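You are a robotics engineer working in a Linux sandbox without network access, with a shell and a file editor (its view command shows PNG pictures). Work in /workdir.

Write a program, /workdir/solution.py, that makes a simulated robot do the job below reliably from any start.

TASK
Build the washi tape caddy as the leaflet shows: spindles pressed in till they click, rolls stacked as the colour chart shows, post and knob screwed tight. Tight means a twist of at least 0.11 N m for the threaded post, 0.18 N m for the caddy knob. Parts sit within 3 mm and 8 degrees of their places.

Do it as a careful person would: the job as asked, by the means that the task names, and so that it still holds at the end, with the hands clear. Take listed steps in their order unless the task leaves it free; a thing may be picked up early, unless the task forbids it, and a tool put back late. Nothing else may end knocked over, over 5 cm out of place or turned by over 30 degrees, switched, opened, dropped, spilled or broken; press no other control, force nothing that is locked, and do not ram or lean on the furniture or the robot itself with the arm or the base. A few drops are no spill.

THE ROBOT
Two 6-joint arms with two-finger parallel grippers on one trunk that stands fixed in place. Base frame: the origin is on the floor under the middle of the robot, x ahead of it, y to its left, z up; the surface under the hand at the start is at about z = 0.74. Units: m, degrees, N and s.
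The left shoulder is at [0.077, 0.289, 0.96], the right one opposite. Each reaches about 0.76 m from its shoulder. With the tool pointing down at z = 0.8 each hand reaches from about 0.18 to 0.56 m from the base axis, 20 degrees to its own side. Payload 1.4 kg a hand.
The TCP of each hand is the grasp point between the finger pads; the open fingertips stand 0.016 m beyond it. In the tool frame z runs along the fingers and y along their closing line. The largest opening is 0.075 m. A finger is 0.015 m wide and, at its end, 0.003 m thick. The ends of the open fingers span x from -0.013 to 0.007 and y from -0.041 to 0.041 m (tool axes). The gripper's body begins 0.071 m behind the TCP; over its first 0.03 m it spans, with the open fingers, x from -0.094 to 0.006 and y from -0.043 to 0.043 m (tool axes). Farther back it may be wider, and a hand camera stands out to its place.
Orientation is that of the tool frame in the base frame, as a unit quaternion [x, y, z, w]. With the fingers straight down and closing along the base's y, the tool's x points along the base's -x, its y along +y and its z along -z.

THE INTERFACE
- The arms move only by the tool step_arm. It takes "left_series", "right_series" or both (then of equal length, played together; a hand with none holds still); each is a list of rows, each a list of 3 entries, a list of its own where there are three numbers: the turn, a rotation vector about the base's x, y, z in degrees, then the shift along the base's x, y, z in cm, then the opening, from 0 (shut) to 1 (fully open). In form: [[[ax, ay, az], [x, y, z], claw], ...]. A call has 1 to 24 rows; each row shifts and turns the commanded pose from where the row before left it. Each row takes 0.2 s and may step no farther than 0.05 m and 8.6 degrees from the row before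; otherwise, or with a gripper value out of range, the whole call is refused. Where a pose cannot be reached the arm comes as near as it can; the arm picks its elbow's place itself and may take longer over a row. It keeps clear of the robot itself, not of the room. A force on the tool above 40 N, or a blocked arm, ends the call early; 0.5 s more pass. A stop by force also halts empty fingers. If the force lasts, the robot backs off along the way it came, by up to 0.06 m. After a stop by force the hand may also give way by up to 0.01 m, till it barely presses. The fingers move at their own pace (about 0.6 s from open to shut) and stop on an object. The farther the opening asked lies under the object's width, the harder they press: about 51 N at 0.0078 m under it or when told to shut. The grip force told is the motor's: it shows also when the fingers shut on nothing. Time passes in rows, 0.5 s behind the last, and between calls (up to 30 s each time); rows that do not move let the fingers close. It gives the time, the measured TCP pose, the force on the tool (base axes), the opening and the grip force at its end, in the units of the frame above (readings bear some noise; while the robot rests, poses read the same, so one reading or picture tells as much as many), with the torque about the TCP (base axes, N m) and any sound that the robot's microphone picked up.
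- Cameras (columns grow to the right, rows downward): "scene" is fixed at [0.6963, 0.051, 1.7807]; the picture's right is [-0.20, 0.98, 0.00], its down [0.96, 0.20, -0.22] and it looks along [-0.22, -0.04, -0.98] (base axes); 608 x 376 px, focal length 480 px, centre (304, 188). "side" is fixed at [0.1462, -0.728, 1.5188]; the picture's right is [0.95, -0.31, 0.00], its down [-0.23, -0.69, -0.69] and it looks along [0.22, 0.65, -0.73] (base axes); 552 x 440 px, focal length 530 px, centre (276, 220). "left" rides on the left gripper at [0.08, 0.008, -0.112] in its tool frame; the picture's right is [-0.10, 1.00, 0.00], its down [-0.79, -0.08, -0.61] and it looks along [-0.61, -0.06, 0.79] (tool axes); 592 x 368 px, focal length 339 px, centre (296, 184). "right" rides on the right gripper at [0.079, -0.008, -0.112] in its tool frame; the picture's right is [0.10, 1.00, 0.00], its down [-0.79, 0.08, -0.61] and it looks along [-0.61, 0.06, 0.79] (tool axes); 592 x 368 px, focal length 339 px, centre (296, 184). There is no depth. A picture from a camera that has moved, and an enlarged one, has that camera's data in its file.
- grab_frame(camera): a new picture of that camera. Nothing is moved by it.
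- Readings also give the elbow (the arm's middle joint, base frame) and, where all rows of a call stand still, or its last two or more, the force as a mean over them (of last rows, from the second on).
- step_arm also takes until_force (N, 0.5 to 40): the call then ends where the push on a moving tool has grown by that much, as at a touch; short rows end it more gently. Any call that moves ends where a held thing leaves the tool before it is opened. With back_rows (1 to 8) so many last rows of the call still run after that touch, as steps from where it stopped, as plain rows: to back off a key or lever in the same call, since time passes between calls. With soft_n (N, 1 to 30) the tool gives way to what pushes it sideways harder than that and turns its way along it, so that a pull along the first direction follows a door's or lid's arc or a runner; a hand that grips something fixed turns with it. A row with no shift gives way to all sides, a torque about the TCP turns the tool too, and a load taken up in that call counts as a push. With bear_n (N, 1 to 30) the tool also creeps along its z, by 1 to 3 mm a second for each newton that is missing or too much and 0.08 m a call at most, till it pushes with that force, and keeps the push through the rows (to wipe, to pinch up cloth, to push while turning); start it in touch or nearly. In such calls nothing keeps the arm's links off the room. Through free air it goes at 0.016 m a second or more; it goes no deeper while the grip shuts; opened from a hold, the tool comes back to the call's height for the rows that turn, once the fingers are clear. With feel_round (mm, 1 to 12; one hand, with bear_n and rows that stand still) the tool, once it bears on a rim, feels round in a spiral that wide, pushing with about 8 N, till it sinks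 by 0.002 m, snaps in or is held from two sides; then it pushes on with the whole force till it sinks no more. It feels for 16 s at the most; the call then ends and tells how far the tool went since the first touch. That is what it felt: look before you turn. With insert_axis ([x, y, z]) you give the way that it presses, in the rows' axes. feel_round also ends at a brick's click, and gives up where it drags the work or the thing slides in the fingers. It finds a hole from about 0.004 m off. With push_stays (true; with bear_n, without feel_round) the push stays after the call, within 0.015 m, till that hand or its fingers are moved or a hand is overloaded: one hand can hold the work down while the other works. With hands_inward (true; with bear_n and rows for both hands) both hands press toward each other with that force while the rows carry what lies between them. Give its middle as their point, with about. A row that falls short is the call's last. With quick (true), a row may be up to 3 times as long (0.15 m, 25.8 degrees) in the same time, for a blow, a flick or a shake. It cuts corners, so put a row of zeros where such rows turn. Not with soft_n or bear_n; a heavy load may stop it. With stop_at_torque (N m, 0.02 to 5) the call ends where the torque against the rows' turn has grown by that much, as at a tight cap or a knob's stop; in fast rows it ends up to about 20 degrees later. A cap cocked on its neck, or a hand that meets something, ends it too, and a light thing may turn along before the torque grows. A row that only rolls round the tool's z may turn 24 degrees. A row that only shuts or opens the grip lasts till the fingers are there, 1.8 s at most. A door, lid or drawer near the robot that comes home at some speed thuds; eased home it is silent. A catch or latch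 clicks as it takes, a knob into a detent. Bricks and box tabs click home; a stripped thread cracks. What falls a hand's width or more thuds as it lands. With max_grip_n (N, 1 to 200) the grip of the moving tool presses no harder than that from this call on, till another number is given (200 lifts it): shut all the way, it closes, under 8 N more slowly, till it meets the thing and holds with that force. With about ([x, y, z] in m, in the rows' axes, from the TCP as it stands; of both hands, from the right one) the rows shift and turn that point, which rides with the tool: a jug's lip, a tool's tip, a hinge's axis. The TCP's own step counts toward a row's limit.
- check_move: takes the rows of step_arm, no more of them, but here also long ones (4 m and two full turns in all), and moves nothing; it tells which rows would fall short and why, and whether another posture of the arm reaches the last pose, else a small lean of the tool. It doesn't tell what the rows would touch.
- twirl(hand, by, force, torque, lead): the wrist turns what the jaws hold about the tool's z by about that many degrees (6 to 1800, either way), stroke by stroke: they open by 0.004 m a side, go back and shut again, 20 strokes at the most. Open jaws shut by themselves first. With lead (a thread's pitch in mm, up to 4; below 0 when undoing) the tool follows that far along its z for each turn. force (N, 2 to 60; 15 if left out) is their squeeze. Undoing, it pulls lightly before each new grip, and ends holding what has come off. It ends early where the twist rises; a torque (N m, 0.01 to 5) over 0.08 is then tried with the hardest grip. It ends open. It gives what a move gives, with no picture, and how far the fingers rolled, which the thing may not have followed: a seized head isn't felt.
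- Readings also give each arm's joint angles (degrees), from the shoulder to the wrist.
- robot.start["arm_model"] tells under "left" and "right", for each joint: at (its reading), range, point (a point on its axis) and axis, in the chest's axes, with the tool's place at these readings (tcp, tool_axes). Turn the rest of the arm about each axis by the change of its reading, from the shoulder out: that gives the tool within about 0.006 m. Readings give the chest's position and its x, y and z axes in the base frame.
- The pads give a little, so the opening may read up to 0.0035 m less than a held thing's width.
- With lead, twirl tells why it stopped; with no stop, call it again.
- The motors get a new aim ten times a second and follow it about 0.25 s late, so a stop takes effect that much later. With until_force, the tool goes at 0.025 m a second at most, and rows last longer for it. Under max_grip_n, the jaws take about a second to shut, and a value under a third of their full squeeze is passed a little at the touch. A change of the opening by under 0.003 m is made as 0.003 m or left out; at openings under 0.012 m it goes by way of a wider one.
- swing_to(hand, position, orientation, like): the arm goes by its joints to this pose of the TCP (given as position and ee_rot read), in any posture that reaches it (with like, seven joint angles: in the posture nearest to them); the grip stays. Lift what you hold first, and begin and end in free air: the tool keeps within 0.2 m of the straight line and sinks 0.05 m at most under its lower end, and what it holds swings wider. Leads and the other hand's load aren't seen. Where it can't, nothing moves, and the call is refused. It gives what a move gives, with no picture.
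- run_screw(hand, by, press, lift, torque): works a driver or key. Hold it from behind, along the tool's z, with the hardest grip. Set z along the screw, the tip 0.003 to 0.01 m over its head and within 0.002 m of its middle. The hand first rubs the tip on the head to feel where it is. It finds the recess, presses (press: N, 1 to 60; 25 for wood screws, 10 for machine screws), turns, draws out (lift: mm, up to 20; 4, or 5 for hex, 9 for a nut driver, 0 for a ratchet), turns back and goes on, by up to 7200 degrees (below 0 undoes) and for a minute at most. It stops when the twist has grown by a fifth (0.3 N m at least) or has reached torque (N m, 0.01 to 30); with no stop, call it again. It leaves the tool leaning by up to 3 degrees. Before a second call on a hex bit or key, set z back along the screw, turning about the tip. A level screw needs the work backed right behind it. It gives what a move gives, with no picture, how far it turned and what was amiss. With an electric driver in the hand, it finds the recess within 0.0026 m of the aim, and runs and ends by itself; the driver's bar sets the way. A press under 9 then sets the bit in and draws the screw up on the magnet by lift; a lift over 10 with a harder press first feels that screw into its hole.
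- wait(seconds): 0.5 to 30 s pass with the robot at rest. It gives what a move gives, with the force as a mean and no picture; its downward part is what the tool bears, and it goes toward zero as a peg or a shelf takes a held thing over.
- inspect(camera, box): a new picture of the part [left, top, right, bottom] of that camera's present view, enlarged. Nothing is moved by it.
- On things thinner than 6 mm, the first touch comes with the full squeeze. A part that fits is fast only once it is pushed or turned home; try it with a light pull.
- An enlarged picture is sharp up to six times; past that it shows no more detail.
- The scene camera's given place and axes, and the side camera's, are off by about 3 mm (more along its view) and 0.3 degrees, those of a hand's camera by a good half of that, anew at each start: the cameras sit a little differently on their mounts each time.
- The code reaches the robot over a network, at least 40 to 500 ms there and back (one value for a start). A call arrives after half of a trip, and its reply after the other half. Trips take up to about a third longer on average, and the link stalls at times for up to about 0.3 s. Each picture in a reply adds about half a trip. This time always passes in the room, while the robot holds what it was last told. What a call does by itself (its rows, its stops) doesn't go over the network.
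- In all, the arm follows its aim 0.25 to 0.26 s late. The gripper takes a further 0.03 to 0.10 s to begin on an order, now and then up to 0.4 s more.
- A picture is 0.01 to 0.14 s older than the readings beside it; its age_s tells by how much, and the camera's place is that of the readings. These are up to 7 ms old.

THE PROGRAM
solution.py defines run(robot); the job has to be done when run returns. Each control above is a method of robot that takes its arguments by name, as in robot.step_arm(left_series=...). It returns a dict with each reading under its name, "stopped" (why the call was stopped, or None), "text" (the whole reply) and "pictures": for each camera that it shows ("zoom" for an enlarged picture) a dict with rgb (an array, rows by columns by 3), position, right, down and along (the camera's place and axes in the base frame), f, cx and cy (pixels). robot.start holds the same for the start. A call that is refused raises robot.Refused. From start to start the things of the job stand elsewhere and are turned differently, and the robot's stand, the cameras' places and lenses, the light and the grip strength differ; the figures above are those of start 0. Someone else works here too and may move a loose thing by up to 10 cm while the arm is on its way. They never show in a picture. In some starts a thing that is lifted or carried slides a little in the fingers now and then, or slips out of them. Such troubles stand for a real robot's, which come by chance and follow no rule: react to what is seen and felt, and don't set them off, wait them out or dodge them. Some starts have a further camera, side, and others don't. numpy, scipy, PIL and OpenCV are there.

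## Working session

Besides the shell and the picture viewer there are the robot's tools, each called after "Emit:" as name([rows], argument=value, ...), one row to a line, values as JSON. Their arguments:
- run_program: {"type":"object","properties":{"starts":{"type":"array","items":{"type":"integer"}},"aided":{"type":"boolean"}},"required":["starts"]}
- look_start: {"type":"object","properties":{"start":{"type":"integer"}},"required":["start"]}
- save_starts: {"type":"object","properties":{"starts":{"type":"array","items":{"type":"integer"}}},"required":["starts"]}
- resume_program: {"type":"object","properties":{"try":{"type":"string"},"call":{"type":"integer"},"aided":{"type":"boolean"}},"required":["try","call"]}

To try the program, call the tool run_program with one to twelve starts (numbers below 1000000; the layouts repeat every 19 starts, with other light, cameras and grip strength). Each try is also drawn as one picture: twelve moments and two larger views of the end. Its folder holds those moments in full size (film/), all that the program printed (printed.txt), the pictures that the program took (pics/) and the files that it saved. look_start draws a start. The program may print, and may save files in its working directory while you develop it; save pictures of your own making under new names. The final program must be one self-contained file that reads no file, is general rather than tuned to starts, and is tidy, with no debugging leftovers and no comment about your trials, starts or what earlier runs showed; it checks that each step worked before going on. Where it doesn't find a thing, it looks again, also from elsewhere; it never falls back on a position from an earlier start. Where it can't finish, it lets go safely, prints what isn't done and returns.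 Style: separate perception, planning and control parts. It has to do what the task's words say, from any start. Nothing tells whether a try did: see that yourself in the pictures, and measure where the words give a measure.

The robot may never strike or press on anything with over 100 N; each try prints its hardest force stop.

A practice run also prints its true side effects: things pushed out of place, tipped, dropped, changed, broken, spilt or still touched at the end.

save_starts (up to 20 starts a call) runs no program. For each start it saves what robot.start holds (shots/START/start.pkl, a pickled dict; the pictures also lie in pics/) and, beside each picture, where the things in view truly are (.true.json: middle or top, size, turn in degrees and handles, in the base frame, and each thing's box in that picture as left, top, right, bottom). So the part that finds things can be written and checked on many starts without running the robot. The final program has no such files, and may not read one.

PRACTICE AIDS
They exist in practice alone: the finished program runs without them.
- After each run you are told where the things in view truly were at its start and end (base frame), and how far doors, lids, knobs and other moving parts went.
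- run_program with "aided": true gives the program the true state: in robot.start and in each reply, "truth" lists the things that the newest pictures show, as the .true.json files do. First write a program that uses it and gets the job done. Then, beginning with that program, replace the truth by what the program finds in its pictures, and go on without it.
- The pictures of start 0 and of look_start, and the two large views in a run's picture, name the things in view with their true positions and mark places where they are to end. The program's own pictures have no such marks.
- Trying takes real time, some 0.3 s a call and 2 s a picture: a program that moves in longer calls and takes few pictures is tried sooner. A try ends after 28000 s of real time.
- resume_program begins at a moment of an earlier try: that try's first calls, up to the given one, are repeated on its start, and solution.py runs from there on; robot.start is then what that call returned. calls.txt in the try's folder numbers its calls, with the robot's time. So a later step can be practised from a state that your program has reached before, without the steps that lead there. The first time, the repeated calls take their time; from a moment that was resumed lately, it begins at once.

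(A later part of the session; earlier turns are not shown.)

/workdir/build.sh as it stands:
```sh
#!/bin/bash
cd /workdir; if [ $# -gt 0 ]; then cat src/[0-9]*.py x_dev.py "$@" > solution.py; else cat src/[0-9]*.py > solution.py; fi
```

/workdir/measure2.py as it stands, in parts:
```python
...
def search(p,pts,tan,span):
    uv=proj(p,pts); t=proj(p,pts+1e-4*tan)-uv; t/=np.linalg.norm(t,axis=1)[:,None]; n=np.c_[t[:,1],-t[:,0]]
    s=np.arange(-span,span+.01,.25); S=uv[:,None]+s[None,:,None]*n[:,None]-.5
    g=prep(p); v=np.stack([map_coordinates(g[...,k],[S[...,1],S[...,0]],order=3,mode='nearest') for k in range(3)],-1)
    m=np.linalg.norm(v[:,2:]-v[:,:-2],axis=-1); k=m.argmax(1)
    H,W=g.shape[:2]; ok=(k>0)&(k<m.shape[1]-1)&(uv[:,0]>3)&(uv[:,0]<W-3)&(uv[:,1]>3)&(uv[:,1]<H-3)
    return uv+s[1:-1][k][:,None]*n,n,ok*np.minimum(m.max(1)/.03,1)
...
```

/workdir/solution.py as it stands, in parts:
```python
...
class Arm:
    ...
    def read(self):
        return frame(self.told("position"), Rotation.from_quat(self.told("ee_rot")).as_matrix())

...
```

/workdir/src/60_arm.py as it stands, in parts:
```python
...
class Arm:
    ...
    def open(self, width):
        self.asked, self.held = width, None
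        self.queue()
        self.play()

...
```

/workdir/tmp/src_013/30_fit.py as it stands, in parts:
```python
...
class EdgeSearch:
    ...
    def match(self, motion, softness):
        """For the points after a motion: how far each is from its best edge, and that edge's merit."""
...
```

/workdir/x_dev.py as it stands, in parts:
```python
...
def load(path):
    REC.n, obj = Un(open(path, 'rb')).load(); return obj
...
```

```bash
cd /workdir && python - <<'EOF'
import pickle,collections
M=pickle.load(open('tmp/maps.pkl','rb'))
print(collections.Counter(n for n,p,c in M[9]), [c for n,p,c in M[9] if c])
EOF
sed -i "s/print('  tight route',hand,np.round(\[g\[0\],g.min(),g\[-1\]\],3))/print('  tight route',hand,np.round([g[0],g.min(),g[-1]],4),g.argmin(),[f.name for f in traceback.extract_stack() if 'src' in f.filename][-5:],[l for l in G['LOG'].getvalue().split('\\\\n') if 'STEP' in l][-1:],[(o.name,o.middle.round(3)) for o in obs if G['room'](G['placed'](c.linkage.tool(J[g.argmin()])[None],balls),[o])[0]<g.min()+1e-6],c.linkage.tool(J[[0,g.argmin(),-1]])[:,:3,3].round(3))/" mock.py && python mock.py x_3.py 5 2>&1 | cut -c1-330 | head -70
```

```text
Counter({'roll': 11, 'spindle': 2, 'mat': 1, 'chart': 1, 'base': 1, 'rack': 1, 'plate': 1, 'post': 1, 'knob': 1}) ['purple', 'grey', 'pink', 'yellow', 'orange', 'teal', 'blue', 'brown', 'black', 'white', 'green']
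  tight route left [0.01 0.   0.03] 6 ['work', 'perform', 'present', 'travel_to', 'travel'] ['[335] STEP blue roll 516.8'] [("robot's bench", array([0.05, 0.  , 0.84]))] [[ 0.19 -0.16  0.81]
 [ 0.2  -0.17  0.82]
 [ 0.41  0.04  0.88]]
left 0 t 823.8 []
calls 514 cpu 39
5 sim 824 pics 192 calls 322 [] 18 relays 1
[8] STEP post 9.4
[13] pick post left 0.3689 sup=0.90/100 d=[0. 0. 0. 0. 0. 0.] sd=[0.5  0.5  0.5  2.92 2.92 2.52]
[17] place 0.0001025 lean 35
[93] STEP back spindle 201.4
[95] pick spindle left 0.1675 sup=0.90/100 d=[0. 0. 0. 0. 0. 0.] sd=[0.5  0.5  0.5  2.92 2.92 2.52]
[99] place 0.1736 lean 15
[114] STEP left spindle 222.4
[117] pick spindle left 3.53 sup=0.90/100 d=[0. 0. 0. 0. 0. 0.] sd=[0.5  0.5  5.02 2.92 2.92 2.52]
[121] place 0.7722 lean 55
[138] STEP right spindle 256
[141] pick spindle left 5.799 sup=0.90/100 d=[0. 0. 0. 0. 0. 0.] sd=[0.5  0.5  5.02 2.92 2.92 2.52]
[144] set down spindle [0.31 0.16 0.76] 0.4612 0 0
[152] pick spindle right 1.749 sup=0.90/100 d=[0. 0. 0. 0. 0. 0.] sd=[0.5  0.5  5.02 2.92 2.92 2.52]
[156] place 0.121 lean 45
[174] STEP black roll 310.8
[178] pick black roll left 1.656 sup=0.90/100 d=[0. 0. 0. 0. 0. 0.] sd=[0.5  0.5  0.5  2.92 2.92 2.5
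[182] place 1.049 lean 10
[193] STEP brown roll 338.8
[195] pick brown roll left 1.779 sup=0.90/100 d=[0. 0. 0. 0. 0. 0.] sd=[0.5  0.5  0.5  2.92 2.92 2.5
[199] place 1.089 lean 10
[210] STEP grey roll 357.8
[213] pick grey roll right 2.688 sup=0.90/100 d=[0. 0. 0. 0. 0. 0.] sd=[5.02 5.02 0.5  2.92 2.92 3.2
[217] place 1.861 lean 30
[229] STEP white roll 383.2
[232] pick white roll right 2.56 sup=0.90/100 d=[0. 0. 0. 0. 0. 0.] sd=[0.5  0.5  0.5  2.92 2.92 2.5
[236] place 1.464 lean 30
[248] STEP red roll 404.8
[251] pick red roll left 2.015 sup=0.90/100 d=[0. 0. 0. 0. 0. 0.] sd=[0.5  0.5  0.5  2.92 2.92 2.52]
[255] place 0.6318 lean 25
[266] STEP orange roll 430.6
[268] pick orange roll left 4.064 sup=0.90/100 d=[0. 0. 0. 0. 0. 0.] sd=[0.5  0.5  0.5  2.92 2.92 2.
[272] place 0.8686 lean 30
[283] STEP yellow roll 453.2
[285] pick yellow roll left 1.298 sup=0.90/100 d=[0. 0. 0. 0. 0. 0.] sd=[0.5  0.5  0.5  2.92 2.92 2.
[289] place 0.6677 lean 7.017e-15
[300] STEP pink roll 474.4
[302] pick pink roll left 1.352 sup=0.90/100 d=[0. 0. 0. 0. 0. 0.] sd=[0.5  0.5  0.5  2.92 2.92 2.52
[306] place 0.6677 lean 7.024e-15
[317] STEP purple roll 492
[319] pick purple roll left 2.069 sup=0.90/100 d=[0. 0. 0. 0. 0. 0.] sd=[0.5  0.5  0.5  2.92 2.92 2.
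[323] place 1.904 lean 30
[335] STEP blue roll 516.8
[338] pick blue roll left 2.32 sup=0.90/100 d=[0. 0. 0. 0. 0. 0.] sd=[0.5  0.5  0.5  2.92 2.92 2.52]
[342] place 2.118 lean 30
[354] STEP teal roll 545
[356] pick teal roll left 1.395 sup=0.90/100 d=[0. 0. 0. 0. 0. 0.] sd=[0.5  0.5  0.5  2.92 2.92 2.52
[360] place 0.6725 lean 7.051e-15
[371] STEP green roll 564.8
[373] pick green roll left 1.46 sup=0.90/100 d=[0. 0. 0. 0. 0. 0.] sd=[0.5  0.5  0.5  2.92 2.92 2.52
[377] place 0.6725 lean 7.016e-15
[388] STEP plate 583.6
[391] pick plate right 1.252 sup=0.90/100 d=[0. 0. 0. 0. 0. 0.] sd=[0.5  0.5  5.02 2.92 2.92 2.52]
[395] place 0.8392 lean 35
[413] STEP knob 610.4
[417] pick knob left 0.1825 sup=0.90/100 d=[0. 0. 0. 0. 0. 0.] sd=[0.5  0.5  0.5  2.92 2.92 2.52]
[421] place 0.1639 lean 7.017e-15
```

```bash
cd /workdir && ./build.sh x_3.py && python -c "import ast;ast.parse(open('solution.py').read())"
```

```text
(no output)
```

Emit:
run_program(starts=[0,2,3,4,5,7], aided=true)

```text
start 0: the program ran to its end; ended at 1101 s after 615 calls; force stops 0; side effects: none; picture: runs/014_start0/film.png
truly, at the start (base frame, m): black washi roll middle [0.438, 0.281, 0.756], turned 133.0 degrees; brown washi roll middle [0.303, -0.131, 0.747], turned -73.0 degrees; grey washi roll middle [0.496, -0.311, 0.756], turned -29.0 degrees; white washi roll middle [0.477, -0.446, 0.752], turned 140.0 degrees; red washi roll middle [0.293, 0.229, 0.747], turned -82.0 degrees; orange washi roll middle [0.419, 0.069, 0.756], turned -58.0 degrees; yellow washi roll middle [0.564, 0.243, 0.756], turned -114.0 degrees; pink washi roll middle [0.549, -0.189, 0.756], turned 125.0 degrees; purple washi roll middle [0.395, -0.348, 0.756], turned -98.0 degrees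; blue washi roll middle [0.391, -0.416, 0.756], turned 116.0 degrees; teal washi roll middle [0.304, -0.038, 0.747], turned -8.0 degrees; green washi roll middle [0.295, 0.15, 0.747], turned 109.0 degrees; three-armed plate middle [0.589, -0.32, 0.761], turned -90.0 degrees; threaded post middle [0.61, -0.205, 0.79], turned 90.0 degrees; spindle middle [0.506, 0.318, 0.751], turned 95.0 degrees; spindle middle [0.492, 0.038, 0.761], turned -104.0 degrees
truly, at the end (base frame, m): black washi roll middle [0.587, -0.069, 0.774], turned -164.0 degrees; brown washi roll middle [0.587, -0.068, 0.789], turned 179.0 degrees; grey washi roll middle [0.586, -0.067, 0.804], turned -29.0 degrees; white washi roll middle [0.585, -0.068, 0.819], turned -109.0 degrees; red washi roll middle [0.518, -0.032, 0.774], turned -37.0 degrees; orange washi roll middle [0.515, -0.033, 0.789], turned -35.0 degrees; pink washi roll middle [0.518, -0.034, 0.819], turned 121.0 degrees; purple washi roll middle [0.522, -0.111, 0.774], turned -94.0 degrees; blue washi roll middle [0.522, -0.109, 0.789], turned -15.0 degrees; teal washi roll middle [0.521, -0.109, 0.804], turned -65.0 degrees; green washi roll middle [0.521, -0.109, 0.819], turned 101.0 degrees; three-armed plate middle [0.552, -0.07, 0.837], turned -87.0 degrees; threaded post middle [0.541, -0.071, 0.808], turned 113.0 degrees; spindle middle [0.586, -0.068, 0.799], turned 2.0 degrees; spindle middle [0.521, -0.111, 0.799], turned 119.0 degrees; spindle middle [0.516, -0.033, 0.799], turned -140.0 degrees
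left 0 t 1101.4 ['[316] MISHAP the red roll is not where it was']
calls 615 cpu 162

start 2: the program ran to its end; ended at 1673 s after 796 calls; force stops 0; side effects: none; picture: runs/014_start2/film.png
truly, at the start (base frame, m): black washi roll middle [0.625, 0.343, 0.747], turned 148.0 degrees; brown washi roll middle [0.519, -0.207, 0.756], turned 114.0 degrees; grey washi roll middle [0.533, -0.289, 0.756], turned -27.0 degrees; white washi roll middle [0.572, -0.382, 0.756], turned 54.0 degrees; red washi roll middle [0.388, 0.286, 0.747], turned -56.0 degrees; orange washi roll middle [0.44, 0.173, 0.753], turned 159.0 degrees; yellow washi roll middle [0.477, 0.301, 0.753], turned 76.0 degrees; pink washi roll middle [0.441, -0.185, 0.754], turned -129.0 degrees; purple washi roll middle [0.396, -0.301, 0.747], turned 157.0 degrees; blue washi roll middle [0.407, -0.394, 0.747], turned -111.0 degrees; teal washi roll middle [0.394, -0.039, 0.747], turned -156.0 degrees; green washi roll middle [0.659, 0.058, 0.756], turned 98.0 degrees; three-armed plate middle [0.689, -0.32, 0.761], turned -90.0 degrees; threaded post middle [0.71, -0.205, 0.79], turned 90.0 degrees; spindle middle [0.481, 0.229, 0.76], turned 120.0 degrees; spindle middle [0.498, 0.15, 0.76], turned -38.0 degrees
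truly, at the end (base frame, m): black washi roll middle [0.685, -0.064, 0.774], turned 92.0 degrees; brown washi roll middle [0.686, -0.063, 0.789], turned 103.0 degrees; grey washi roll middle [0.685, -0.063, 0.804], turned 12.0 degrees; white washi roll middle [0.686, -0.063, 0.819], turned 42.0 degrees; red washi roll middle [0.637, -0.005, 0.774], turned -140.0 degrees; orange washi roll middle [0.637, -0.002, 0.789], turned -150.0 degrees; yellow washi roll middle [0.636, -0.004, 0.804], turned -46.0 degrees; pink washi roll middle [0.637, -0.002, 0.819], turned -40.0 degrees; purple washi roll middle [0.611, -0.076, 0.774], turned 146.0 degrees; blue washi roll middle [0.61, -0.076, 0.789], turned -142.0 degrees; teal washi roll middle [0.61, -0.075, 0.804], turned 173.0 degrees; green washi roll middle [0.609, -0.075, 0.819], turned 97.0 degrees; three-armed plate middle [0.643, -0.037, 0.837], turned 9.0 degrees; threaded post middle [0.645, -0.048, 0.808], turned 69.0 degrees; spindle middle [0.61, -0.077, 0.799], turned -110.0 degrees; spindle middle [0.638, -0.004, 0.799], turned 162.0 degrees
left 0 t 1673.2 []
calls 796 cpu 230

start 3: the program ran to its end; ended at 585 s after 326 calls; force stops 0; side effects: none; picture: runs/014_start3/film.png
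truly, at the start (base frame, m): black washi roll middle [0.411, 0.182, 0.756], turned 148.0 degrees; brown washi roll middle [0.44, 0.074, 0.756], turned 99.0 degrees; grey washi roll middle [0.306, -0.442, 0.747], turned -55.0 degrees; white washi roll middle [0.5, -0.441, 0.753], turned -166.0 degrees; red washi roll middle [0.339, 0.068, 0.753], turned 77.0 degrees; orange washi roll middle [0.338, 0.139, 0.753], turned 171.0 degrees; yellow washi roll middle [0.538, 0.225, 0.756], turned 179.0 degrees; pink washi roll middle [0.29, -0.271, 0.747], turned 89.0 degrees; purple washi roll middle [0.29, -0.169, 0.747], turned 57.0 degrees; blue washi roll middle [0.289, -0.051, 0.747], turned 59.0 degrees; teal washi roll middle [0.553, 0.088, 0.756], turned -85.0 degrees; green washi roll middle [0.291, 0.226, 0.747], turned 87.0 degrees; three-armed plate middle [0.589, -0.32, 0.761], turned -90.0 degrees; threaded post middle [0.61, -0.205, 0.79], turned 90.0 degrees; spindle middle [0.444, 0.273, 0.76], turned -6.0 degrees; spindle middle [0.501, 0.128, 0.76], turned -115.0 degrees
truly, at the end (base frame, m): black washi roll middle [0.578, -0.079, 0.774], turned 74.0 degrees; brown washi roll middle [0.578, -0.079, 0.789], turned 15.0 degrees; grey washi roll middle [0.579, -0.079, 0.804], turned 60.0 degrees; white washi roll middle [0.577, -0.078, 0.819], turned -57.0 degrees; red washi roll middle [0.523, -0.024, 0.774], turned 11.0 degrees; orange washi roll middle [0.338, 0.139, 0.753], turned 170.0 degrees; yellow washi roll middle [0.538, 0.225, 0.756], turned 179.0 degrees; pink washi roll middle [0.29, -0.271, 0.747], turned 89.0 degrees; purple washi roll middle [0.29, -0.169, 0.747], turned 57.0 degrees; blue washi roll middle [0.289, -0.051,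 0.747], turned 59.0 degrees; teal washi roll middle [0.553, 0.088, 0.756], turned -85.0 degrees; green washi roll middle [0.291, 0.226, 0.747], turned 87.0 degrees; three-armed plate middle [0.589, -0.32, 0.761], turned -90.0 degrees; threaded post middle [0.534, -0.067, 0.808], turned 96.0 degrees; spindle middle [0.577, -0.078, 0.799], turned 178.0 degrees; spindle middle [0.502, -0.099, 0.799], turned 164.0 degrees
left 9 t 585.1 ['[320] MISHAP the right arm was stopped: out of reach', '[321] MISHAP the right arm was stopped: out of reach', '[322] MISHAP the right arm was stopped: out of reach', '[323] MISHAP the right arm was stopped: out of reach', '[324] MISHAP the right arm was stopped: out of reach', '[325] MISHAP the right arm was stopped: out of reach', '[326] MISHAP the right arm was stopped: out of reach']
~^^
  File "solution.py", line 2411, in work
    raise trouble
  File "solution.py", line 2403, in work
    self.recover(step)
    ~~~~~~~~~~~~^^^^^^
  File "solution.py", line 2555, in recover
    _recover(J, step)
    ~~~~~~~~^^^^^^^^^
  File "solution.py", line 2459, in recover
    self.empty_hands(step)
    ~~~~~~~~~~~~~~~~^^^^^^
  File "solution.py", line 2452, in empty_hands
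    arm.move(bench.planner.way_out(arm.hand, arm.pose, rise), pace=0.012)
    ~~~~~~~~^^^^^^^^^^^^^^^^^^^^^^^^^^^^^^^^^^^^^^^^^^^^^^^^^^^^^^^^^^^^^
  File "solution.py", line 1876, in move
    self.follow(self.path(*goals), pace)
    ~~~~~~~~~~~^^^^^^^^^^^^^^^^^^^^^^^^^
  File "solution.py", line 1871, in follow
    self.finish()
    ~~~~~~~~~~~^^
  File "solution.py", line 1864, in finish
    raise Mishap(f"the {self.hand} arm was stopped: {stopped}")
<run_path>.Mishap: the right arm was stopped: out of reach

calls 326 cpu 87

start 4: the program ran to its end; ended at 1364 s after 716 calls; force stops 0; side effects: none; picture: runs/014_start4/film.png
truly, at the start (base frame, m): black washi roll middle [0.45, 0.403, 0.753], turned 90.0 degrees; brown washi roll middle [0.415, -0.105, 0.756], turned 137.0 degrees; grey washi roll middle [0.252, -0.282, 0.747], turned 82.0 degrees; white washi roll middle [0.473, -0.312, 0.756], turned -11.0 degrees; red washi roll middle [0.234, 0.323, 0.747], turned 111.0 degrees; orange washi roll middle [0.404, 0.261, 0.756], turned 108.0 degrees; yellow washi roll middle [0.312, 0.399, 0.754], turned -125.0 degrees; pink washi roll middle [0.339, -0.233, 0.756], turned 44.0 degrees; purple washi roll middle [0.338, -0.157, 0.756], turned -109.0 degrees; blue washi roll middle [0.255, -0.075, 0.747], turned 154.0 degrees; teal washi roll middle [0.238, 0.195, 0.747], turned -125.0 degrees; green washi roll middle [0.235, 0.115, 0.747], turned 168.0 degrees; three-armed plate middle [0.539, -0.22, 0.761], turned -90.0 degrees; threaded post middle [0.56, -0.105, 0.79], turned 90.0 degrees; spindle middle [0.515, 0.353, 0.76], turned 19.0 degrees; spindle middle [0.395, 0.177, 0.76], turned -84.0 degrees
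truly, at the end (base frame, m): black washi roll middle [0.428, 0.006, 0.774], turned 41.0 degrees; brown washi roll middle [0.427, 0.004, 0.789], turned 98.0 degrees; grey washi roll middle [0.428, 0.005, 0.804], turned -157.0 degrees; white washi roll middle [0.428, 0.005, 0.819], turned -82.0 degrees; red washi roll middle [0.504, 0.02, 0.774], turned 3.0 degrees; orange washi roll middle [0.504, 0.021, 0.789], turned 157.0 degrees; yellow washi roll middle [0.502, 0.021, 0.804], turned 109.0 degrees; pink washi roll middle [0.504, 0.019, 0.819], turned -137.0 degrees; purple washi roll middle [0.452, 0.078, 0.774], turned -148.0 degrees; blue washi roll middle [0.453, 0.078, 0.789], turned -72.0 degrees; teal washi roll middle [0.453, 0.078, 0.804], turned 36.0 degrees; green washi roll middle [0.453, 0.078, 0.819], turned -31.0 degrees; three-armed plate middle [0.472, 0.032, 0.837], turned -109.0 degrees; threaded post middle [0.46, 0.036, 0.808], turned -29.0 degrees; spindle middle [0.452, 0.08, 0.799], turned -105.0 degrees; spindle middle [0.503, 0.021, 0.799], turned -25.0 degrees
left 0 t 1364.1 ['[255] MISHAP the right spindle is not seen to be home', '[485] MISHAP the blue roll is not where it was']
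calls 716 cpu 207

start 5: the program ran to its end; ended at 1259 s after 636 calls; force stops 0; side effects: none; picture: runs/014_start5/film.png
truly, at the start (base frame, m): black washi roll middle [0.35, 0.481, 0.747], turned -33.0 degrees; brown washi roll middle [0.431, 0.207, 0.756], turned 177.0 degrees; grey washi roll middle [0.281, -0.278, 0.756], turned 110.0 degrees; white washi roll middle [0.371, -0.233, 0.756], turned 132.0 degrees; red washi roll middle [0.21, 0.222, 0.747], turned -177.0 degrees; orange washi roll middle [0.186, 0.335, 0.747], turned 177.0 degrees; yellow washi roll middle [0.432, 0.391, 0.756], turned 93.0 degrees; pink washi roll middle [0.339, -0.047, 0.756], turned 131.0 degrees; purple washi roll middle [0.193, 0.141, 0.747], turned -158.0 degrees; blue washi roll middle [0.19, -0.158, 0.747], turned 61.0 degrees; teal washi roll middle [0.351, 0.217, 0.756], turned 82.0 degrees; green washi roll middle [0.287, 0.3, 0.756], turned -80.0 degrees; three-armed plate middle [0.489, -0.17, 0.761], turned -90.0 degrees; threaded post middle [0.51, -0.055, 0.79], turned 90.0 degrees; spindle middle [0.502, 0.394, 0.76], turned 10.0 degrees; spindle middle [0.51, 0.285, 0.793], turned 90.0 degrees
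truly, at the end (base frame, m): black washi roll middle [0.487, 0.066, 0.774], turned -172.0 degrees; brown washi roll middle [0.487, 0.066, 0.789], turned 138.0 degrees; grey washi roll middle [0.485, 0.066, 0.804], turned 41.0 degrees; white washi roll middle [0.486, 0.067, 0.819], turned -167.0 degrees; red washi roll middle [0.425, 0.114, 0.774], turned -146.0 degrees; orange washi roll middle [0.428, 0.116, 0.789], turned -105.0 degrees; yellow washi roll middle [0.427, 0.114, 0.804], turned -136.0 degrees; pink washi roll middle [0.426, 0.114, 0.819], turned 162.0 degrees; purple washi roll middle [0.414, 0.04, 0.774], turned 25.0 degrees; blue washi roll middle [0.415, 0.04, 0.789], turned 22.0 degrees; teal washi roll middle [0.415, 0.037, 0.804], turned 137.0 degrees; green washi roll middle [0.415, 0.038, 0.819], turned 41.0 degrees; three-armed plate middle [0.454, 0.072, 0.837], turned -99.0 degrees; threaded post middle [0.442, 0.074, 0.808], turned 102.0 degrees; spindle middle [0.414, 0.038, 0.799], turned -147.0 degrees; spindle middle [0.487, 0.067, 0.799], turned -29.0 degrees
left 0 t 1258.7 ['[341] MISHAP the red roll is not seen to be home']
calls 636 cpu 194

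start 7: the program ran to its end; ended at 1286 s after 691 calls; force stops 0; side effects: none; picture: runs/014_start7/film.png
truly, at the start (base frame, m): black washi roll middle [0.551, 0.43, 0.756], turned -37.0 degrees; brown washi roll middle [0.338, -0.266, 0.753], turned -9.0 degrees; grey washi roll middle [0.292, -0.203, 0.747], turned 107.0 degrees; white washi roll middle [0.468, -0.269, 0.756], turned 101.0 degrees; red washi roll middle [0.532, 0.324, 0.756], turned 170.0 degrees; orange washi roll middle [0.298, 0.034, 0.747], turned -67.0 degrees; yellow washi roll middle [0.391, 0.408, 0.756], turned 174.0 degrees; pink washi roll middle [0.46, -0.048, 0.756], turned 119.0 degrees; purple washi roll middle [0.46, -0.172, 0.756], turned -89.0 degrees; blue washi roll middle [0.38, -0.169, 0.756], turned -8.0 degrees; teal washi roll middle [0.297, 0.146, 0.747], turned -132.0 degrees; green washi roll middle [0.301, 0.374, 0.747], turned 19.0 degrees; three-armed plate middle [0.589, -0.17, 0.761], turned -90.0 degrees; threaded post middle [0.61, -0.055, 0.79], turned 90.0 degrees; spindle middle [0.617, 0.42, 0.76], turned -136.0 degrees; spindle middle [0.309, 0.279, 0.751], turned -33.0 degrees
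truly, at the end (base frame, m): black washi roll middle [0.536, 0.073, 0.774], turned -116.0 degrees; brown washi roll middle [0.535, 0.071, 0.789], turned 13.0 degrees; grey washi roll middle [0.536, 0.073, 0.804], turned 160.0 degrees; white washi roll middle [0.536, 0.074, 0.819], turned 172.0 degrees; red washi roll middle [0.496, 0.14, 0.774], turned 155.0 degrees; orange washi roll middle [0.497, 0.139, 0.789], turned 73.0 degrees; yellow washi roll middle [0.497, 0.139, 0.804], turned -163.0 degrees; pink washi roll middle [0.497, 0.138, 0.819], turned 90.0 degrees; purple washi roll middle [0.459, 0.071, 0.774], turned -98.0 degrees; blue washi roll middle [0.459, 0.071, 0.789], turned -17.0 degrees; teal washi roll middle [0.459, 0.07, 0.804], turned 80.0 degrees; green washi roll middle [0.459, 0.07, 0.819], turned -149.0 degrees; three-armed plate middle [0.507, 0.088, 0.837], turned -119.0 degrees; threaded post middle [0.496, 0.094, 0.808], turned 80.0 degrees; spindle middle [0.495, 0.139, 0.799], turned 93.0 degrees; spindle middle [0.536, 0.073, 0.799], turned 81.0 degrees
left 0 t 1286.0 ['[186] MISHAP the spindle does not go on', '[382] MISHAP the left arm was stopped: stopped in row 4 (left hand): the held thing left t', '[453] MISHAP the yellow roll is not seen to be home', '[521] MISHAP the teal roll is not where it was']
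calls 691 cpu 212
```

```bash
cd /workdir && cat > tmp/nt.sh <<'EOF'
#!/bin/bash
# nt.sh run from to [pattern to exclude]
sed 's/ sd=\[[^]]*\]//' /workdir/runs/$1/notes.txt | awk -v a=$2 -v b=$3 '{ if (match($0,/\[[0-9]+\]/)) { n=substr($0,RSTART+1,RLENGTH-2)+0; if (n>=a && n<=b) print } }' | grep -v "${4:-anchor}" | cut -c1-${5:-200}
EOF
chmod +x tmp/nt.sh
cat > tmp/basemove.py <<'EOF'
import sys,re,numpy as np
np.set_printoptions(precision=1,suppress=True)
for r in sys.argv[1:]:
    tot=np.zeros(3); out=[]; cur=None; acc=np.zeros(3)
    for l in open(f'/workdir/runs/{r}/notes.txt'):
        if 'STEP' in l:
            if cur and abs(acc).max()>4: out.append(f'{cur}{acc}')
            cur=l.split('STEP')[0]+' '.join(l.split('STEP')[1].split()[:-1]); acc=np.zeros(3)
        m=re.search(r'follow sup=([\d.]+)/\d+ d=\[([^\]]*)\]',l)
        if m and float(m[1])>.4: d=np.array(m[2].split(),float)[2:5]; acc+=d; tot+=d
    if abs(acc).max()>4: out.append(f'{cur}{acc}')
    print(r,'total(yaw,x,y)',tot,' '.join(out))
EOF
python tmp/basemove.py 014_start{0,2,3,4,5,7}; n=$(grep "STEP knob" runs/014_start4/notes.txt | head -1 | tr -d '[' | cut -d']' -f1); tmp/nt.sh 014_start4 $n 9999 "anchor\|seated" 170
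```

```text
014_start0 total(yaw,x,y) [ 3.2  1.8 -1. ] 
014_start2 total(yaw,x,y) [-20.4   7.5  25.8] [43] post[-22.4   2.8  19.6]
014_start3 total(yaw,x,y) [-14.8  -4.4   3.6] [46] post[-13.3  -4.6   3.7]
014_start4 total(yaw,x,y) [-138.4  -31.     1.2] [48] post[-139.9  -32.3    5.2]
014_start5 total(yaw,x,y) [-8.7  0.3 -5.3] [503] knob[-6.1  0.8 -5.9]
014_start7 total(yaw,x,y) [-27.9 -42.1  15.1] [43] post[-41.8   0.4   7.6] [130] back spindle[ 12.2 -45.2   4.6] [238] left spindle[1.8 0.3 4.4] [382] red roll[-1.3 -1.6 -6.6] [595] knob[-1.4  4.  -2. ]
[605] CKPT 17 cpu 173
[605] STEP knob 1068
[608] pick knob left 0.2962 sup=0.72/104 d=[-0.19 -0.05  0.   -0.32 -9.09 -2.53]
[610] pick knob left 0.3405 sup=0.73/101 d=[-0.14 -0.16  0.   -1.54 -0.52  0.1 ]
[615] shut 0.0305 26.2 [-0.13 -0.03  0.17  0.37  0.25  1.04]
[617] place 0.05101 lean 20
[619]   follow sup=0.67/1225 d=[ 0.    0.    0.03  0.01  0.19 -0.01]
[620]   held sup=0.69/162 d=[-0.18 -0.19 -0.   -0.24  0.43  1.37] near 6.878 6.791 0.4056
[620] align [  0.28   0.37   0.11  -0.42   0.05 -18.22]
[622]   follow sup=0.66/1218 d=[ 0.    0.    0.02 -0.08 -0.05 -0.01]
[623]   held sup=0.70/160 d=[ 0.11 -0.   -0.    0.15 -0.23 -0.44] wide 6.89 6.896 0.04959
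[625]   follow sup=0.66/1190 d=[ 0.    0.   -0.03 -0.23 -0.19 -0.01]
[626]   held sup=0.72/158 d=[-0.3  -0.64  0.   -0.09 -0.07 -0.08] near 7.117 7.046 0.1591
[626] peck 0 before [-0.03  0.09 -0.36  1.84 -0.34 -0.11] after [-0.22 -0.84 -0.03 -0.02  0.11 -2.22] aside [0. 0.] [0.1, -0.5, 6.4]
[628] turned 95.7 of 80 False False [ 0.84  0.65  0.33 -3.05  1.61 -0.3 ] 0.0305 [4.3, -2.4, 5.0] [-0.03, -0.14, 0.07]
[630]   follow sup=0.66/1190 d=[ 0.    0.    0.02 -0.04 -0.14 -0.01]
[634] turned 163.5 of 168 False False [ 1.22 -0.25  0.27 -1.66  3.12 -1.79] 0.0305 [-5.9, 4.1, 2.5] [0.05, -0.18, 0.08]
[636]   follow sup=0.65/1197 d=[0.   0.   0.2  1.35 0.94 0.  ]
[639] turned 163.5 of 168 False False [ 1.08 -0.1   0.16 -0.88  2.13 -2.41] 0.0307 [-12.3, 5.8, -0.4] [0.0, -0.29, 0.07]
[641]   follow sup=0.65/1198 d=[ 0.    0.   -0.06  0.08 -0.29 -0.  ]
[644] turned 163.9 of 168 False False [ 0.88  0.14 -0.24 -0.7   2.36 -1.67] 0.0305 [-11.6, 5.4, -0.5] [0.01, -0.2, 0.09]
[646]   follow sup=0.62/1197 d=[ 0.    0.    0.02  0.04 -0.06 -0.  ]
[649] turned 163.3 of 168 False False [ 0.91  0.35  0.17 -1.52  1.66 -0.94] 0.0305 [0.0, -0.5, 1.8] [0.0, -0.25, 0.11]
[651]   follow sup=0.59/1197 d=[ 0.    0.   -0.1   0.02 -0.16 -0.01]
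[654] turned 163.4 of 168 False False [ 1.29  0.07  0.26 -1.07  2.74 -1.61] 0.0305 [-8.2, 3.7, 0.4] [-0.06, -0.24, 0.07]
[656]   follow sup=0.58/1193 d=[ 0.    0.   -0.06  0.05 -0.1  -0.01]
[659] turned 163.4 of 168 False False [ 0.77 -0.01  0.25 -0.84  2.44 -1.18] 0.0305 [-7.6, 3.3, 1.1] [-0.03, -0.23, 0.05]
[661]   follow sup=0.59/1193 d=[ 0.    0.   -0.05 -0.07 -0.27 -0.01]
[664] turned 159.7 of 164 False False [ 1.27  0.03  0.05  0.82  2.16 -1.6 ] 0.0307 [-9.5, 4.6, 0.3] [-0.01, -0.25, 0.06]
[666]   follow sup=0.58/1193 d=[ 0.    0.   -0.03 -0.03 -0.21 -0.01]
[669] turned 159.3 of 164 False False [ 1.09 -0.04  0.27 -0.68  2.82 -2.38] 0.0307 [-9.6, 4.9, 0.7] [0.1, -0.09, 0.1]
[671]   follow sup=0.56/1180 d=[ 0.    0.   -0.16  0.27 -0.31 -0.01]
[674] turned 159.4 of 164 False False [ 1.41 -0.12  0.32 -0.61  2.11 -1.73] 0.0305 [-7.6, 3.8, 1.2] [0.0, -0.31, 0.1]
[676]   follow sup=0.54/1177 d=[ 0.    0.   -0.11  0.16 -0.3  -0.01]
[679] turned 159.8 of 164 False False [ 0.91 -0.14 -0.18  0.49  2.03 -1.75] 0.0305 [-9.7, 5.2, 0.0] [-0.01, -0.25, 0.08]
[681]   follow sup=0.56/1174 d=[ 0.    0.   -0.16 -0.08  0.3  -0.01]
[684] turned 159.8 of 164 False False [ 1.07 -0.17 -0.03  0.92  2.13 -2.85] 0.0305 [8.0, -4.3, 1.7] [-0.04, -0.25, 0.02]
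[686]   follow sup=0.55/1158 d=[ 0.    0.   -0.31  0.16 -0.04 -0.01]
[689] turned 143.5 of 148 False False [ 1.36 -0.73  0.12  0.26  2.36 -2.49] 0.0307 [-5.4, 3.0, 0.9] [0.04, -0.15, 0.03]
[691]   follow sup=0.54/1161 d=[ 0.    0.    0.18  0.18 -0.5  -0.01]
[694] turned 87.83 of 92 True False [ 1.05 -0.52  0.03  0.63  2.63 -4.87] 0.0305 [-5.5, 2.3, 9.7] [0.03, -0.21, 0.08]
[696]   follow sup=0.55/1121 d=[ 0.    0.    0.07 -0.63  0.9  -0.01]
[699] turned 85.87 of 92 True False [ 0.68 -0.04  1.68  0.32  1.76 -4.86] 0.0305 [2.7, -1.2, 9.8] [-0.06, -0.09, 0.24]
[701]   follow sup=0.53/1114 d=[ 0.    0.   -0.98  0.11  0.61 -0.01]
   [704] stopped in row 3 (left hand): the torque grew by the amount asked; the commanded pose is now the measured one ['stopped in row 3 (left hand): the torque grew by 
[704] turned 4.599 of 92 True False [ 0.45 -0.44 -0.81  0.73  3.05 -2.73] 0.0305 [-7.4, 6.6, 0.6] [-0.01, 0.01, 0.0]
[706]   follow sup=0.53/1176 d=[ 0.    0.    2.65  0.99  0.49 -0.01]
   [709] stopped in row 3 (left hand): the torque grew by the amount asked; the commanded pose is now the measured one ['stopped in row 3 (left hand): the torque grew by 
[709] turned 0.7905 of 48 True True [ 1.14 -0.17 -0.91 -1.98  2.01 -2.93] 0.0307 [3.3, -2.3, 1.8] [-0.02, -0.05, -0.04]
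[712]   follow sup=0.52/1181 d=[ 0.    0.   -0.14  0.06 -0.08 -0.01]
[713] CKPT 18 cpu 206.2
```

```bash
cd /workdir && f() { tmp/nt.sh $1 $2 $3 "anchor\|held\|align" 150 | sed 's/  seated.*\] \[/ seat [/; s/ the commanded.*//; s/follow sup=[^ ]* d=\[ *[^ ]* *[^ ]*/follow [/'; }; f 014_start4 60 140; echo; f 014_start7 58 128
```

```text
[60]   follow [  1.19  0.09 -0.15 -0.03]
[63]   follow [ -0.19 -0.   -0.   -0.03]
[66]   follow [ -0.72  0.17 -0.23  0.  ]
[67] peck 0 before [-0.12 -0.06 -0.12 -0.89 -0.53 -0.22] after [-0.56  0.92  0.02 -0.34  0.02 -5.87] aside [0. 0.] [3.6, 2.5, 2.9]
[69] turned 75.77 of 80 False False [ 0.05 -0.7   0.15  2.1  -0.81  0.73] 0.0187 [-7.2, -10.7, 2.2] [0.0, 0.24, 0.1]
[71]   follow [ -1.09 -2.43  1.99 -0.04]
[71]  seat [-0.12 -0.04  4.07]
[74] turned 148.3 of 152 False False [-1.06 -0.54 -0.07  1.72 -4.83 -1.06] 0.0187 [-6.3, -9.3, 3.8] [0.12, -0.14, 0.05]
[76]   follow [ -26.13  -3.64   0.88  -0.03]
[76]  seat [-0.04 -0.01  3.53]
[79] turned 148 of 152 False False [-1.24  0.52  0.02 -2.59 -4.8  -0.73] 0.0187 [-7.6, -10.3, 1.7] [0.12, -0.06, 0.02]
[81]   follow [ -11.85  -3.07  -0.54  -0.04]
[81]  seat [-0.31 -0.12  3.26]
[84] turned 151.9 of 156 False False [-1.16  0.86  0.13 -3.61 -5.16 -1.51] 0.0187 [-6.9, -10.7, -0.6] [0.05, -0.06, 0.09]
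[86]   follow [ -26.67  -3.64  -2.37  -0.05]
[86]  seat [-0.32 -0.08  2.88]
[89] turned 156.4 of 160 False False [-0.75 -1.31 -0.39  5.14 -2.51  4.9 ] 0.0187 [-3.6, -8.2, 6.5] [0.29, -0.13, 0.03]
[91]   follow [ -21.97  -2.13   2.26  -0.04]
[91]  seat [-0.27 -0.12  2.29]
[94] turned 160.1 of 164 False False [-1.03  0.85 -0.03 -3.95 -3.74 -1.79] 0.0187 [-7.1, -9.2, 0.4] [0.08, -0.06, -0.02]
[96]   follow [ -37.6   -4.84   0.86  -0.04]
[96]  seat [-0.17 -0.24  1.9 ]
[99] turned 159.9 of 164 False False [-1.22  0.93  0.33 -3.07 -4.57 -1.54] 0.0187 [-7.9, -7.8, 3.1] [0.11, -0.07, 0.02]
[101]   follow [   -6.33 -6.61 -1.77 -0.04]
[101]  seat [-0.22 -0.05  1.68]
[104] turned 160.1 of 164 False False [-1.68  1.05  0.24 -3.6  -6.19 -1.49] 0.0187 [-6.1, -11.0, 1.9] [0.17, -0.02, 0.02]
[106]   follow [ -7.88 -2.08  1.09 -0.03]
[106]  seat [-0.16 -0.01  1.34]
[109] turned 159.7 of 164 False False [-1.12  0.11  0.2   0.45 -4.32 -0.35] 0.0187 [-6.6, -10.0, 2.3] [0.13, -0.12, 0.05]
[111]   follow [   -0.64 -2.19 -0.13 -0.03]
[111]  seat [0.07 0.09 0.8 ]
[114] turned 87.4 of 92 True False [-0.55  0.03  0.4   2.27 -0.79 -3.26] 0.0187 [3.0, 0.7, 12.7] [-0.12, 0.18, 0.09]
[116]   follow [   -0.11 -0.34  0.17 -0.03]
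[116]  seat [0.24 0.06 0.44]
[119] turned 87.3 of 92 True False [-0.43  0.25  0.44  1.81 -0.8  -3.91] 0.0187 [-2.5, -4.7, 10.3] [0.02, -0.01, 0.06]
[121]   follow [   -0.53 -1.55  0.54 -0.03]
[121]  seat [0.29 0.08 0.22]
   [124] stopped in row 12 (right hand): the torque grew by the amount asked;
[124] turned 79.56 of 92 True False [-0.25 -0.64  0.41  4.73  0.37 -1.19] 0.0187 [2.7, 3.5, 4.0] [0.01, 0.04, -0.16]
[126]   follow [    0.4   0.57  0.58 -0.03]
[126]  seat [ 0.23  0.08 -0.02]
   [129] stopped in row 3 (right hand): the torque grew by the amount asked;
[129] turned 0.5514 of 48 True True [-0.4  -0.32  0.17  0.66  1.65 -3.26] 0.0187 [-6.0, -5.5, 1.2] [-0.01, 0.01, -0.04]
[132]   follow [    0.24 -0.63  2.01 -0.03]
[133]  seat [-0.03  0.09 -0.06]
[133] CKPT 1 cpu 40.29
[133] STEP back spindle 315.2
[136] pick spindle left 1.206 sup=0.89/162 d=[-0.13 -0.05  0.28 -3.8  -4.47 -0.61]
[139] shut 0.0216 42.1 [ 0.08 -0.44 -0.    0.43 -0.28 -0.14]

[60]   follow [   -0.14  0.01 -0.02 -0.03]
[63]   follow [    0.04 -0.06  0.17 -0.03]
[64] peck 0 before [-0.54 -2.34 -0.34  0.12  0.38 -0.85] after [ 0.11  1.69 -0.8  -0.55  0.82 -4.15] aside [0. 0.] [0.0, -0.1, 0.7]
[66] turned 87.81 of 80 False False [ 0.25  0.55  0.04 -3.02  1.29 -0.57] 0.0188 [-11.5, 0.4, 3.6] [0.0, -0.21, -0.01]
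[68]   follow [   -3.63  4.05  2.17 -0.03]
[68]  seat [ 0.33 -0.23  3.87]
[71] turned 148.3 of 152 False False [ 0.54  0.54  0.16 -3.34  2.83 -0.87] 0.0188 [-13.2, 0.7, 3.4] [0.04, -0.22, 0.07]
[73]   follow [   -10.62  -0.29   4.56   0.02]
[73]  seat [ 0.23 -0.2   3.71]
[76] turned 148.4 of 152 False False [ 0.11  0.72  0.15 -4.38  1.1   0.04] 0.0186 [-12.8, 0.1, 4.2] [0.13, -0.27, 0.08]
[78]   follow [   -8.86 -1.04  1.59  0.02]
[78]  seat [ 0.25 -0.27  3.29]
[81] turned 152.1 of 156 False False [-0.32  1.1  -0.03 -4.51 -0.19  0.68] 0.0188 [-12.2, -1.1, 4.6] [-0.03, -0.22, 0.08]
[83]   follow [   -7.13 -4.65  0.21  0.01]
[83]  seat [-0.16 -0.07  2.82]
[86] turned 152 of 156 False False [-0.27  1.67  0.03 -5.25  0.01  1.11] 0.0188 [-11.9, -0.2, 4.5] [0.02, -0.2, 0.07]
[88]   follow [   -1.87 -0.74 -0.8   0.  ]
[88]  seat [ 0.2  -0.23  2.52]
[91] turned 152.1 of 156 False False [-0.27  1.74  0.3  -5.73  0.1   1.02] 0.0186 [-13.1, 0.5, 3.6] [-0.02, -0.21, 0.06]
[93]   follow [   -3.65 -1.33  0.06 -0.01]
[93]  seat [ 0.09 -0.13  2.  ]
[96] turned 152.6 of 156 False False [-0.22  1.04 -0.12 -4.42 -0.37  0.47] 0.0188 [-12.4, 0.5, 4.4] [-0.03, -0.23, 0.01]
[98]   follow [   -0.83  3.83 -0.72 -0.01]
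[98]  seat [ 0.29 -0.22  1.69]
[101] turned 152.3 of 156 False False [-0.3   1.31 -0.01 -3.56 -0.44 -0.21] 0.0188 [-11.1, -0.5, 4.7] [0.11, -0.24, 0.08]
[103]   follow [   -4.26 -0.87 -1.49 -0.01]
[103]  seat [ 0.21 -0.11  1.24]
[106] turned 152.4 of 156 False False [-0.37  1.38 -0.01 -4.85 -0.07  0.42] 0.0188 [-13.0, 0.0, 2.2] [-0.02, -0.16, 0.01]
[108]   follow [   -4.49 -1.45  0.04 -0.02]
[108]  seat [-0.12 -0.01  0.86]
[111] turned 88.1 of 92 True False [ 0.02  0.41 -0.28 -1.98 -0.17 -4.04] 0.0188 [-7.4, -1.0, 12.6] [0.16, -0.4, 0.1]
[113]   follow [    0.73  1.58 -0.26 -0.02]
[113]  seat [ 0.36 -0.01  0.42]
[116] turned 87.45 of 92 True False [-0.25  0.21  0.27 -0.32  0.07 -3.17] 0.0186 [-1.3, -2.9, 13.4] [0.3, -0.11, 0.27]
[118]   follow [   -0.15  0.27 -0.02 -0.02]
[118]  seat [0.28 0.05 0.17]
   [121] stopped in row 4 (left hand): the torque grew by the amount asked;
[121] turned 21.33 of 92 True False [-0.87 -1.32 -1.66  4.98  0.78 -0.68] 0.0188 [-5.3, 3.6, 3.4] [0.03, 0.02, -0.09]
[123]   follow [    1.84  0.9   0.49 -0.04]
[123]  seat [0.1  0.12 0.07]
   [126] stopped in row 3 (left hand): the torque grew by the amount asked;
[126] turned -0.01572 of 52 True True [-0.5   0.43 -0.46 -0.05  1.72 -2.65] 0.0188 [-5.4, 2.1, 1.3] [0.02, -0.09, 0.02]
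```

```bash
cd /workdir && f() { tmp/nt.sh $1 $2 $3 "anchor" 190 | sed 's/  seated \(sup=[^ ]*\).*\] \[/ seat \1 [/; s/ the commanded.*//; s/follow sup=[^ ]* d=\[ *[^ ]* *[^ ]*/follow [/'; }; f 014_start7 130 240
```

```text
[130]  seat sup=0.56/320 [0.09 0.43 0.11]
[130] CKPT 1 cpu 39.57
[130] STEP back spindle 301.1
[132] pick spindle left 1.604 sup=0.91/162 d=[-0.07  0.08  0.04 -0.37  4.88  0.03]
[134] shut 0.0216 40 [ 0.11  0.23  0.13 -0.15 -0.38  0.45]
[136]   follow [   -0.7   0.9  -0.41 -0.02]
[136] place 1.704 lean 45
[139]   follow [    0.02 -0.15  0.18 -0.02]
[140]   held sup=0.77/251 d=[ 10.59 -13.75  -0.04   5.04   3.92  -0.44] wide 1.883 9.822 19.44
[140] place 16.43 lean 27.64
[143]   follow [   -0.29  0.07 -0.13 -0.02]
[144]   held sup=0.83/322 d=[-0.06  0.04  0.01  0.12  0.02  0.55] near 12.18 8.607 0.2865
[144] align [  0.66   0.66   1.26  -0.03  -0.37 -16.31]
[146]   follow [    1.23 -0.03 -0.16 -0.03]
[147]   held sup=0.80/321 d=[ 0.01 -0.12 -0.01 -0.11  0.04 -0.07] near 11.57 11.56 0.06816
[149]   follow [   -0.25  0.09 -0.17 -0.02]
[150]   held sup=0.77/322 d=[ 0.27  0.3  -0.01 -0.08 -0.11  0.05] near 11.15 8.691 0.6623
[150] peck 0 before [ 0.35 -0.15 -0.62 -1.34 -1.78 -0.89] after [-0.16 -0.05  0.24  1.69 -0.77  0.08] aside [0. 0.] [2.1, 1.7, 5.9]
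[152]   follow [    0.16 -0.05 -0.12 -0.02]
[153]   held sup=0.77/322 d=[ 0.17  0.11  0.   -0.   -0.01 -0.04] near 11.16 8.534 0.5987
[153] peck 1 before [ 0.16  0.05 -0.24 -1.69  0.77  3.42] after [-0.27 -0.88  0.22  2.49 -0.45  0.08] aside [-0.  0.] [2.0, 1.3, 5.0]
[155]   follow [    0.03 -0.01 -0.02 -0.02]
[156]   held sup=0.77/322 d=[ 0.08  0.07  0.    0.   -0.02 -0.11] near 11.18 8.502 0.3299
[156] peck 2 before [ 0.27  0.88 -0.22 -2.49  0.45  3.42] after [-0.4  -1.03  0.5   2.74  0.1   0.06] aside [ 0. -0.] [-3.9, 1.8, 4.8]
[158]   follow [   -0.17 -0.06 -0.08 -0.02]
[159]   held sup=0.78/323 d=[ 0.2   0.2  -0.   -0.05 -0.08  0.08] near 11.36 8.703 0.8364
[159] peck 3 before [ 0.4   1.03 -0.5  -2.74 -0.1   3.44] after [-0.79 -0.89  0.24  2.62 -0.6   0.03] aside [0. 0.] [3.1, 1.1, 6.4]
[161]   follow [    1.2  -0.9   1.2  -0.02]
[162]   held sup=0.68/312 d=[-0.55 -0.05 -0.02  0.02 -0.17 -0.08] wide 8.123 9.338 1.715
[162] peck 4 before [ 0.79  0.89 -0.24 -2.62  0.6   3.47] after [-0.83 -1.61 -0.81  2.72 -1.29  0.04] aside [-1.31 -0.18] [-2.7, 1.4, 5.4]
[164]   follow [    0.73 -0.41  0.46 -0.02]
[165]   held sup=0.75/303 d=[ 0.36  0.23  0.01 -0.09  0.06  0.04] near 10.46 8.372 0.5034
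[165] peck 5 before [ 0.83  1.61  0.81 -2.72  1.29  3.46] after [ 0.08 -1.66 -0.13  2.99  0.27  0.01] aside [ 1.08 -0.76] [0.7, 1.6, 5.0]
[167]   follow [   -0.17 -0.02  1.44  0.01]
[168]   held sup=0.78/322 d=[ 0.07 -0.15  0.01  0.04  0.03  0.29] near 11.34 6.993 1.735
[168] peck 6 before [-0.08  1.66  0.13 -2.99 -0.27  3.49] after [-0.21 -2.68  0.19  4.33  0.2   0.39] aside [-0.  0.] [0.6, 1.3, 4.2]
[168] align [ 0.21  2.68 -0.19 -4.33 -0.2   3.11]
[170]   follow [  3.05 -2.91  2.62  0.01]
[171]   held sup=0.68/321 d=[-0.13 -0.2  -0.01 -0.08  0.04  0.01] wide 6.169 9.486 0.3631
[173]   follow [   -0.24 -8.98 -3.02  0.  ]
[174]   held sup=0.62/237 d=[0.61 0.01 0.02 0.02 0.09 0.24] wide 6.886 7.272 0.2863
[174] peck 7 before [ 0.01  1.33  0.96 -1.36  0.14  2.1 ] after [ 0.67 -1.32 -1.12  1.71 -0.43  2.15] aside [-0.68 -1.13] [1.8, 0.9, 4.5]
[176]   follow [   -0.3  -3.89 -1.72 -0.02]
[177]   held sup=0.52/320 d=[-1.17 -0.41 -0.04  0.07 -0.24  0.11] wide 5.891 6.53 2.102
[177] peck 8 before [-0.67  1.32  1.12 -1.71  0.43  1.35] after [-1.73 -2.27  0.61  3.53 -1.61  3.03] aside [1.27 0.36] [1.9, 0.7, 5.0]
[179]   follow [     3.57 -11.12   1.98  -0.02]
[180]   held sup=0.77/322 d=[ 0.6   0.48  0.01  0.05  0.08 -0.29] near 11.14 11.08 0.0309
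[180] peck 9 before [ 1.73  2.27 -0.61 -3.53  1.61  0.47] after [ 0.01 -0.33 -3.54  0.28 -2.27 -0.29] aside [-0.  0.] [3.1, 1.0, 4.4]
[182]   follow [    1.76 -8.85  0.26 -0.02]
[183]   held sup=0.65/237 d=[ 0.76 -0.04  0.04 -0.16  0.27 -0.09] wide 7.539 7.763 0.1713
[183] peck 10 before [-0.01  0.33  3.54 -0.28  2.27  3.79] after [ 0.61 -3.02 -4.7   1.73 -1.41  1.88] aside [ 0.45 -1.24] [-1.1, 1.5, 4.4]
[185]   follow [    2.6  -8.9   2.24 -0.02]
[186]   held sup=0.78/322 d=[-1.   -0.1  -0.07  0.23 -0.45  0.11] wide 9.525 11.28 1.716
[186] peck 11 before [-0.61  3.02  4.7  -1.73  1.41  1.62] after [-0.79 -4.23 -7.74  1.03 -4.21  2.96] aside [0.52 1.22] [2.5, 0.5, 5.0]
[186] MISHAP the spindle does not go on
[186] STEP back spindle 375.4
[187] set down spindle [ 0.42 -0.11  0.76] 5.751 8 0
[198]   follow [    2.98 -1.86  3.25 -0.  ]
[211] pick spindle left 2.332 sup=0.55/181 d=[-0.08 -0.13  1.45 -2.56  1.77  0.42]
[215] shut 0.0218 44.6 [-0.32 -0.1  -0.09  0.33 -0.34 -0.5 ]
[217] place 0.3449 lean 65
[219]   follow [   -0.16  0.05  0.14 -0.01]
[220]   held sup=0.63/266 d=[ 0.08 -0.27 -0.01 -0.5  -1.75  1.37] wide 4.974 7.884 3.775
[220] align [ -0.41   0.12  -0.82  -0.42  -6.05 -16.97]
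[222]   follow [    0.46 -0.07 -0.09 -0.  ]
[223]   held sup=0.72/264 d=[ 0.35 -0.03  0.    0.29  1.    0.58] wide 8.581 9.212 0.493
[225]   follow [   -0.43 -0.04 -0.15 -0.  ]
[226]   held sup=0.67/267 d=[-0.99  0.36 -0.   -0.01 -0.47  0.06] near 8.536 7.744 1.192
[226] peck 0 before [-1.4   0.38  1.59  0.16  0.23 -0.63] after [-2.06  0.64  0.06 -2.04 -3.53  0.25] aside [0. 0.] [-3.1, 0.5, 4.6]
[228]   follow [   -0.07 -0.01 -0.02 -0.  ]
[229]   held sup=0.70/240 d=[-0.13  0.04 -0.    0.07  0.65 -0.17] near 8.495 8.331 1.187
[229] peck 1 before [ 2.06 -0.64 -0.06  2.04  3.53  3.25] after [-1.33  0.1   0.13  0.3  -0.52 -0.9 ] aside [-0.  0.] [-3.0, 0.0, 2.9]
[231]   follow [    0.13 -0.03  0.03  0.  ]
[232]   held sup=0.72/226 d=[ 0.62 -0.18  0.   -0.04 -0.13  0.04] wide 8.508 8.543 0.833
[232] peck 2 before [ 1.33 -0.1  -0.13 -0.3   0.52  4.4 ] after [-0.17  0.03 -0.09 -0.12 -0.65 -3.77] aside [ 0. -0.] [-3.3, -0.7, 1.3]
   [233] None ['heard: snap']
[233] press 10 [ 0.78  0.22  0.13  0.03  1.9  -3.64] [-5.2, 1.6, 14.4] [0.13, -0.13, -0.04]
[234] eased [-0.49 -0.22  0.06  0.23 -0.6   0.61] [6.7, -0.2, 1.1]
[237]   follow [   -0.29  0.03 -0.82 -0.  ]
[238]  seat sup=0.52/273 [ 0.36 -0.05  0.29]
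[238] CKPT 2 cpu 76.43
[238] STEP left spindle 462
[240] pick spindle left 2.099 sup=0.86/163 d=[-0.16 -0.28  0.32  2.8  -3.3   0.14]
```

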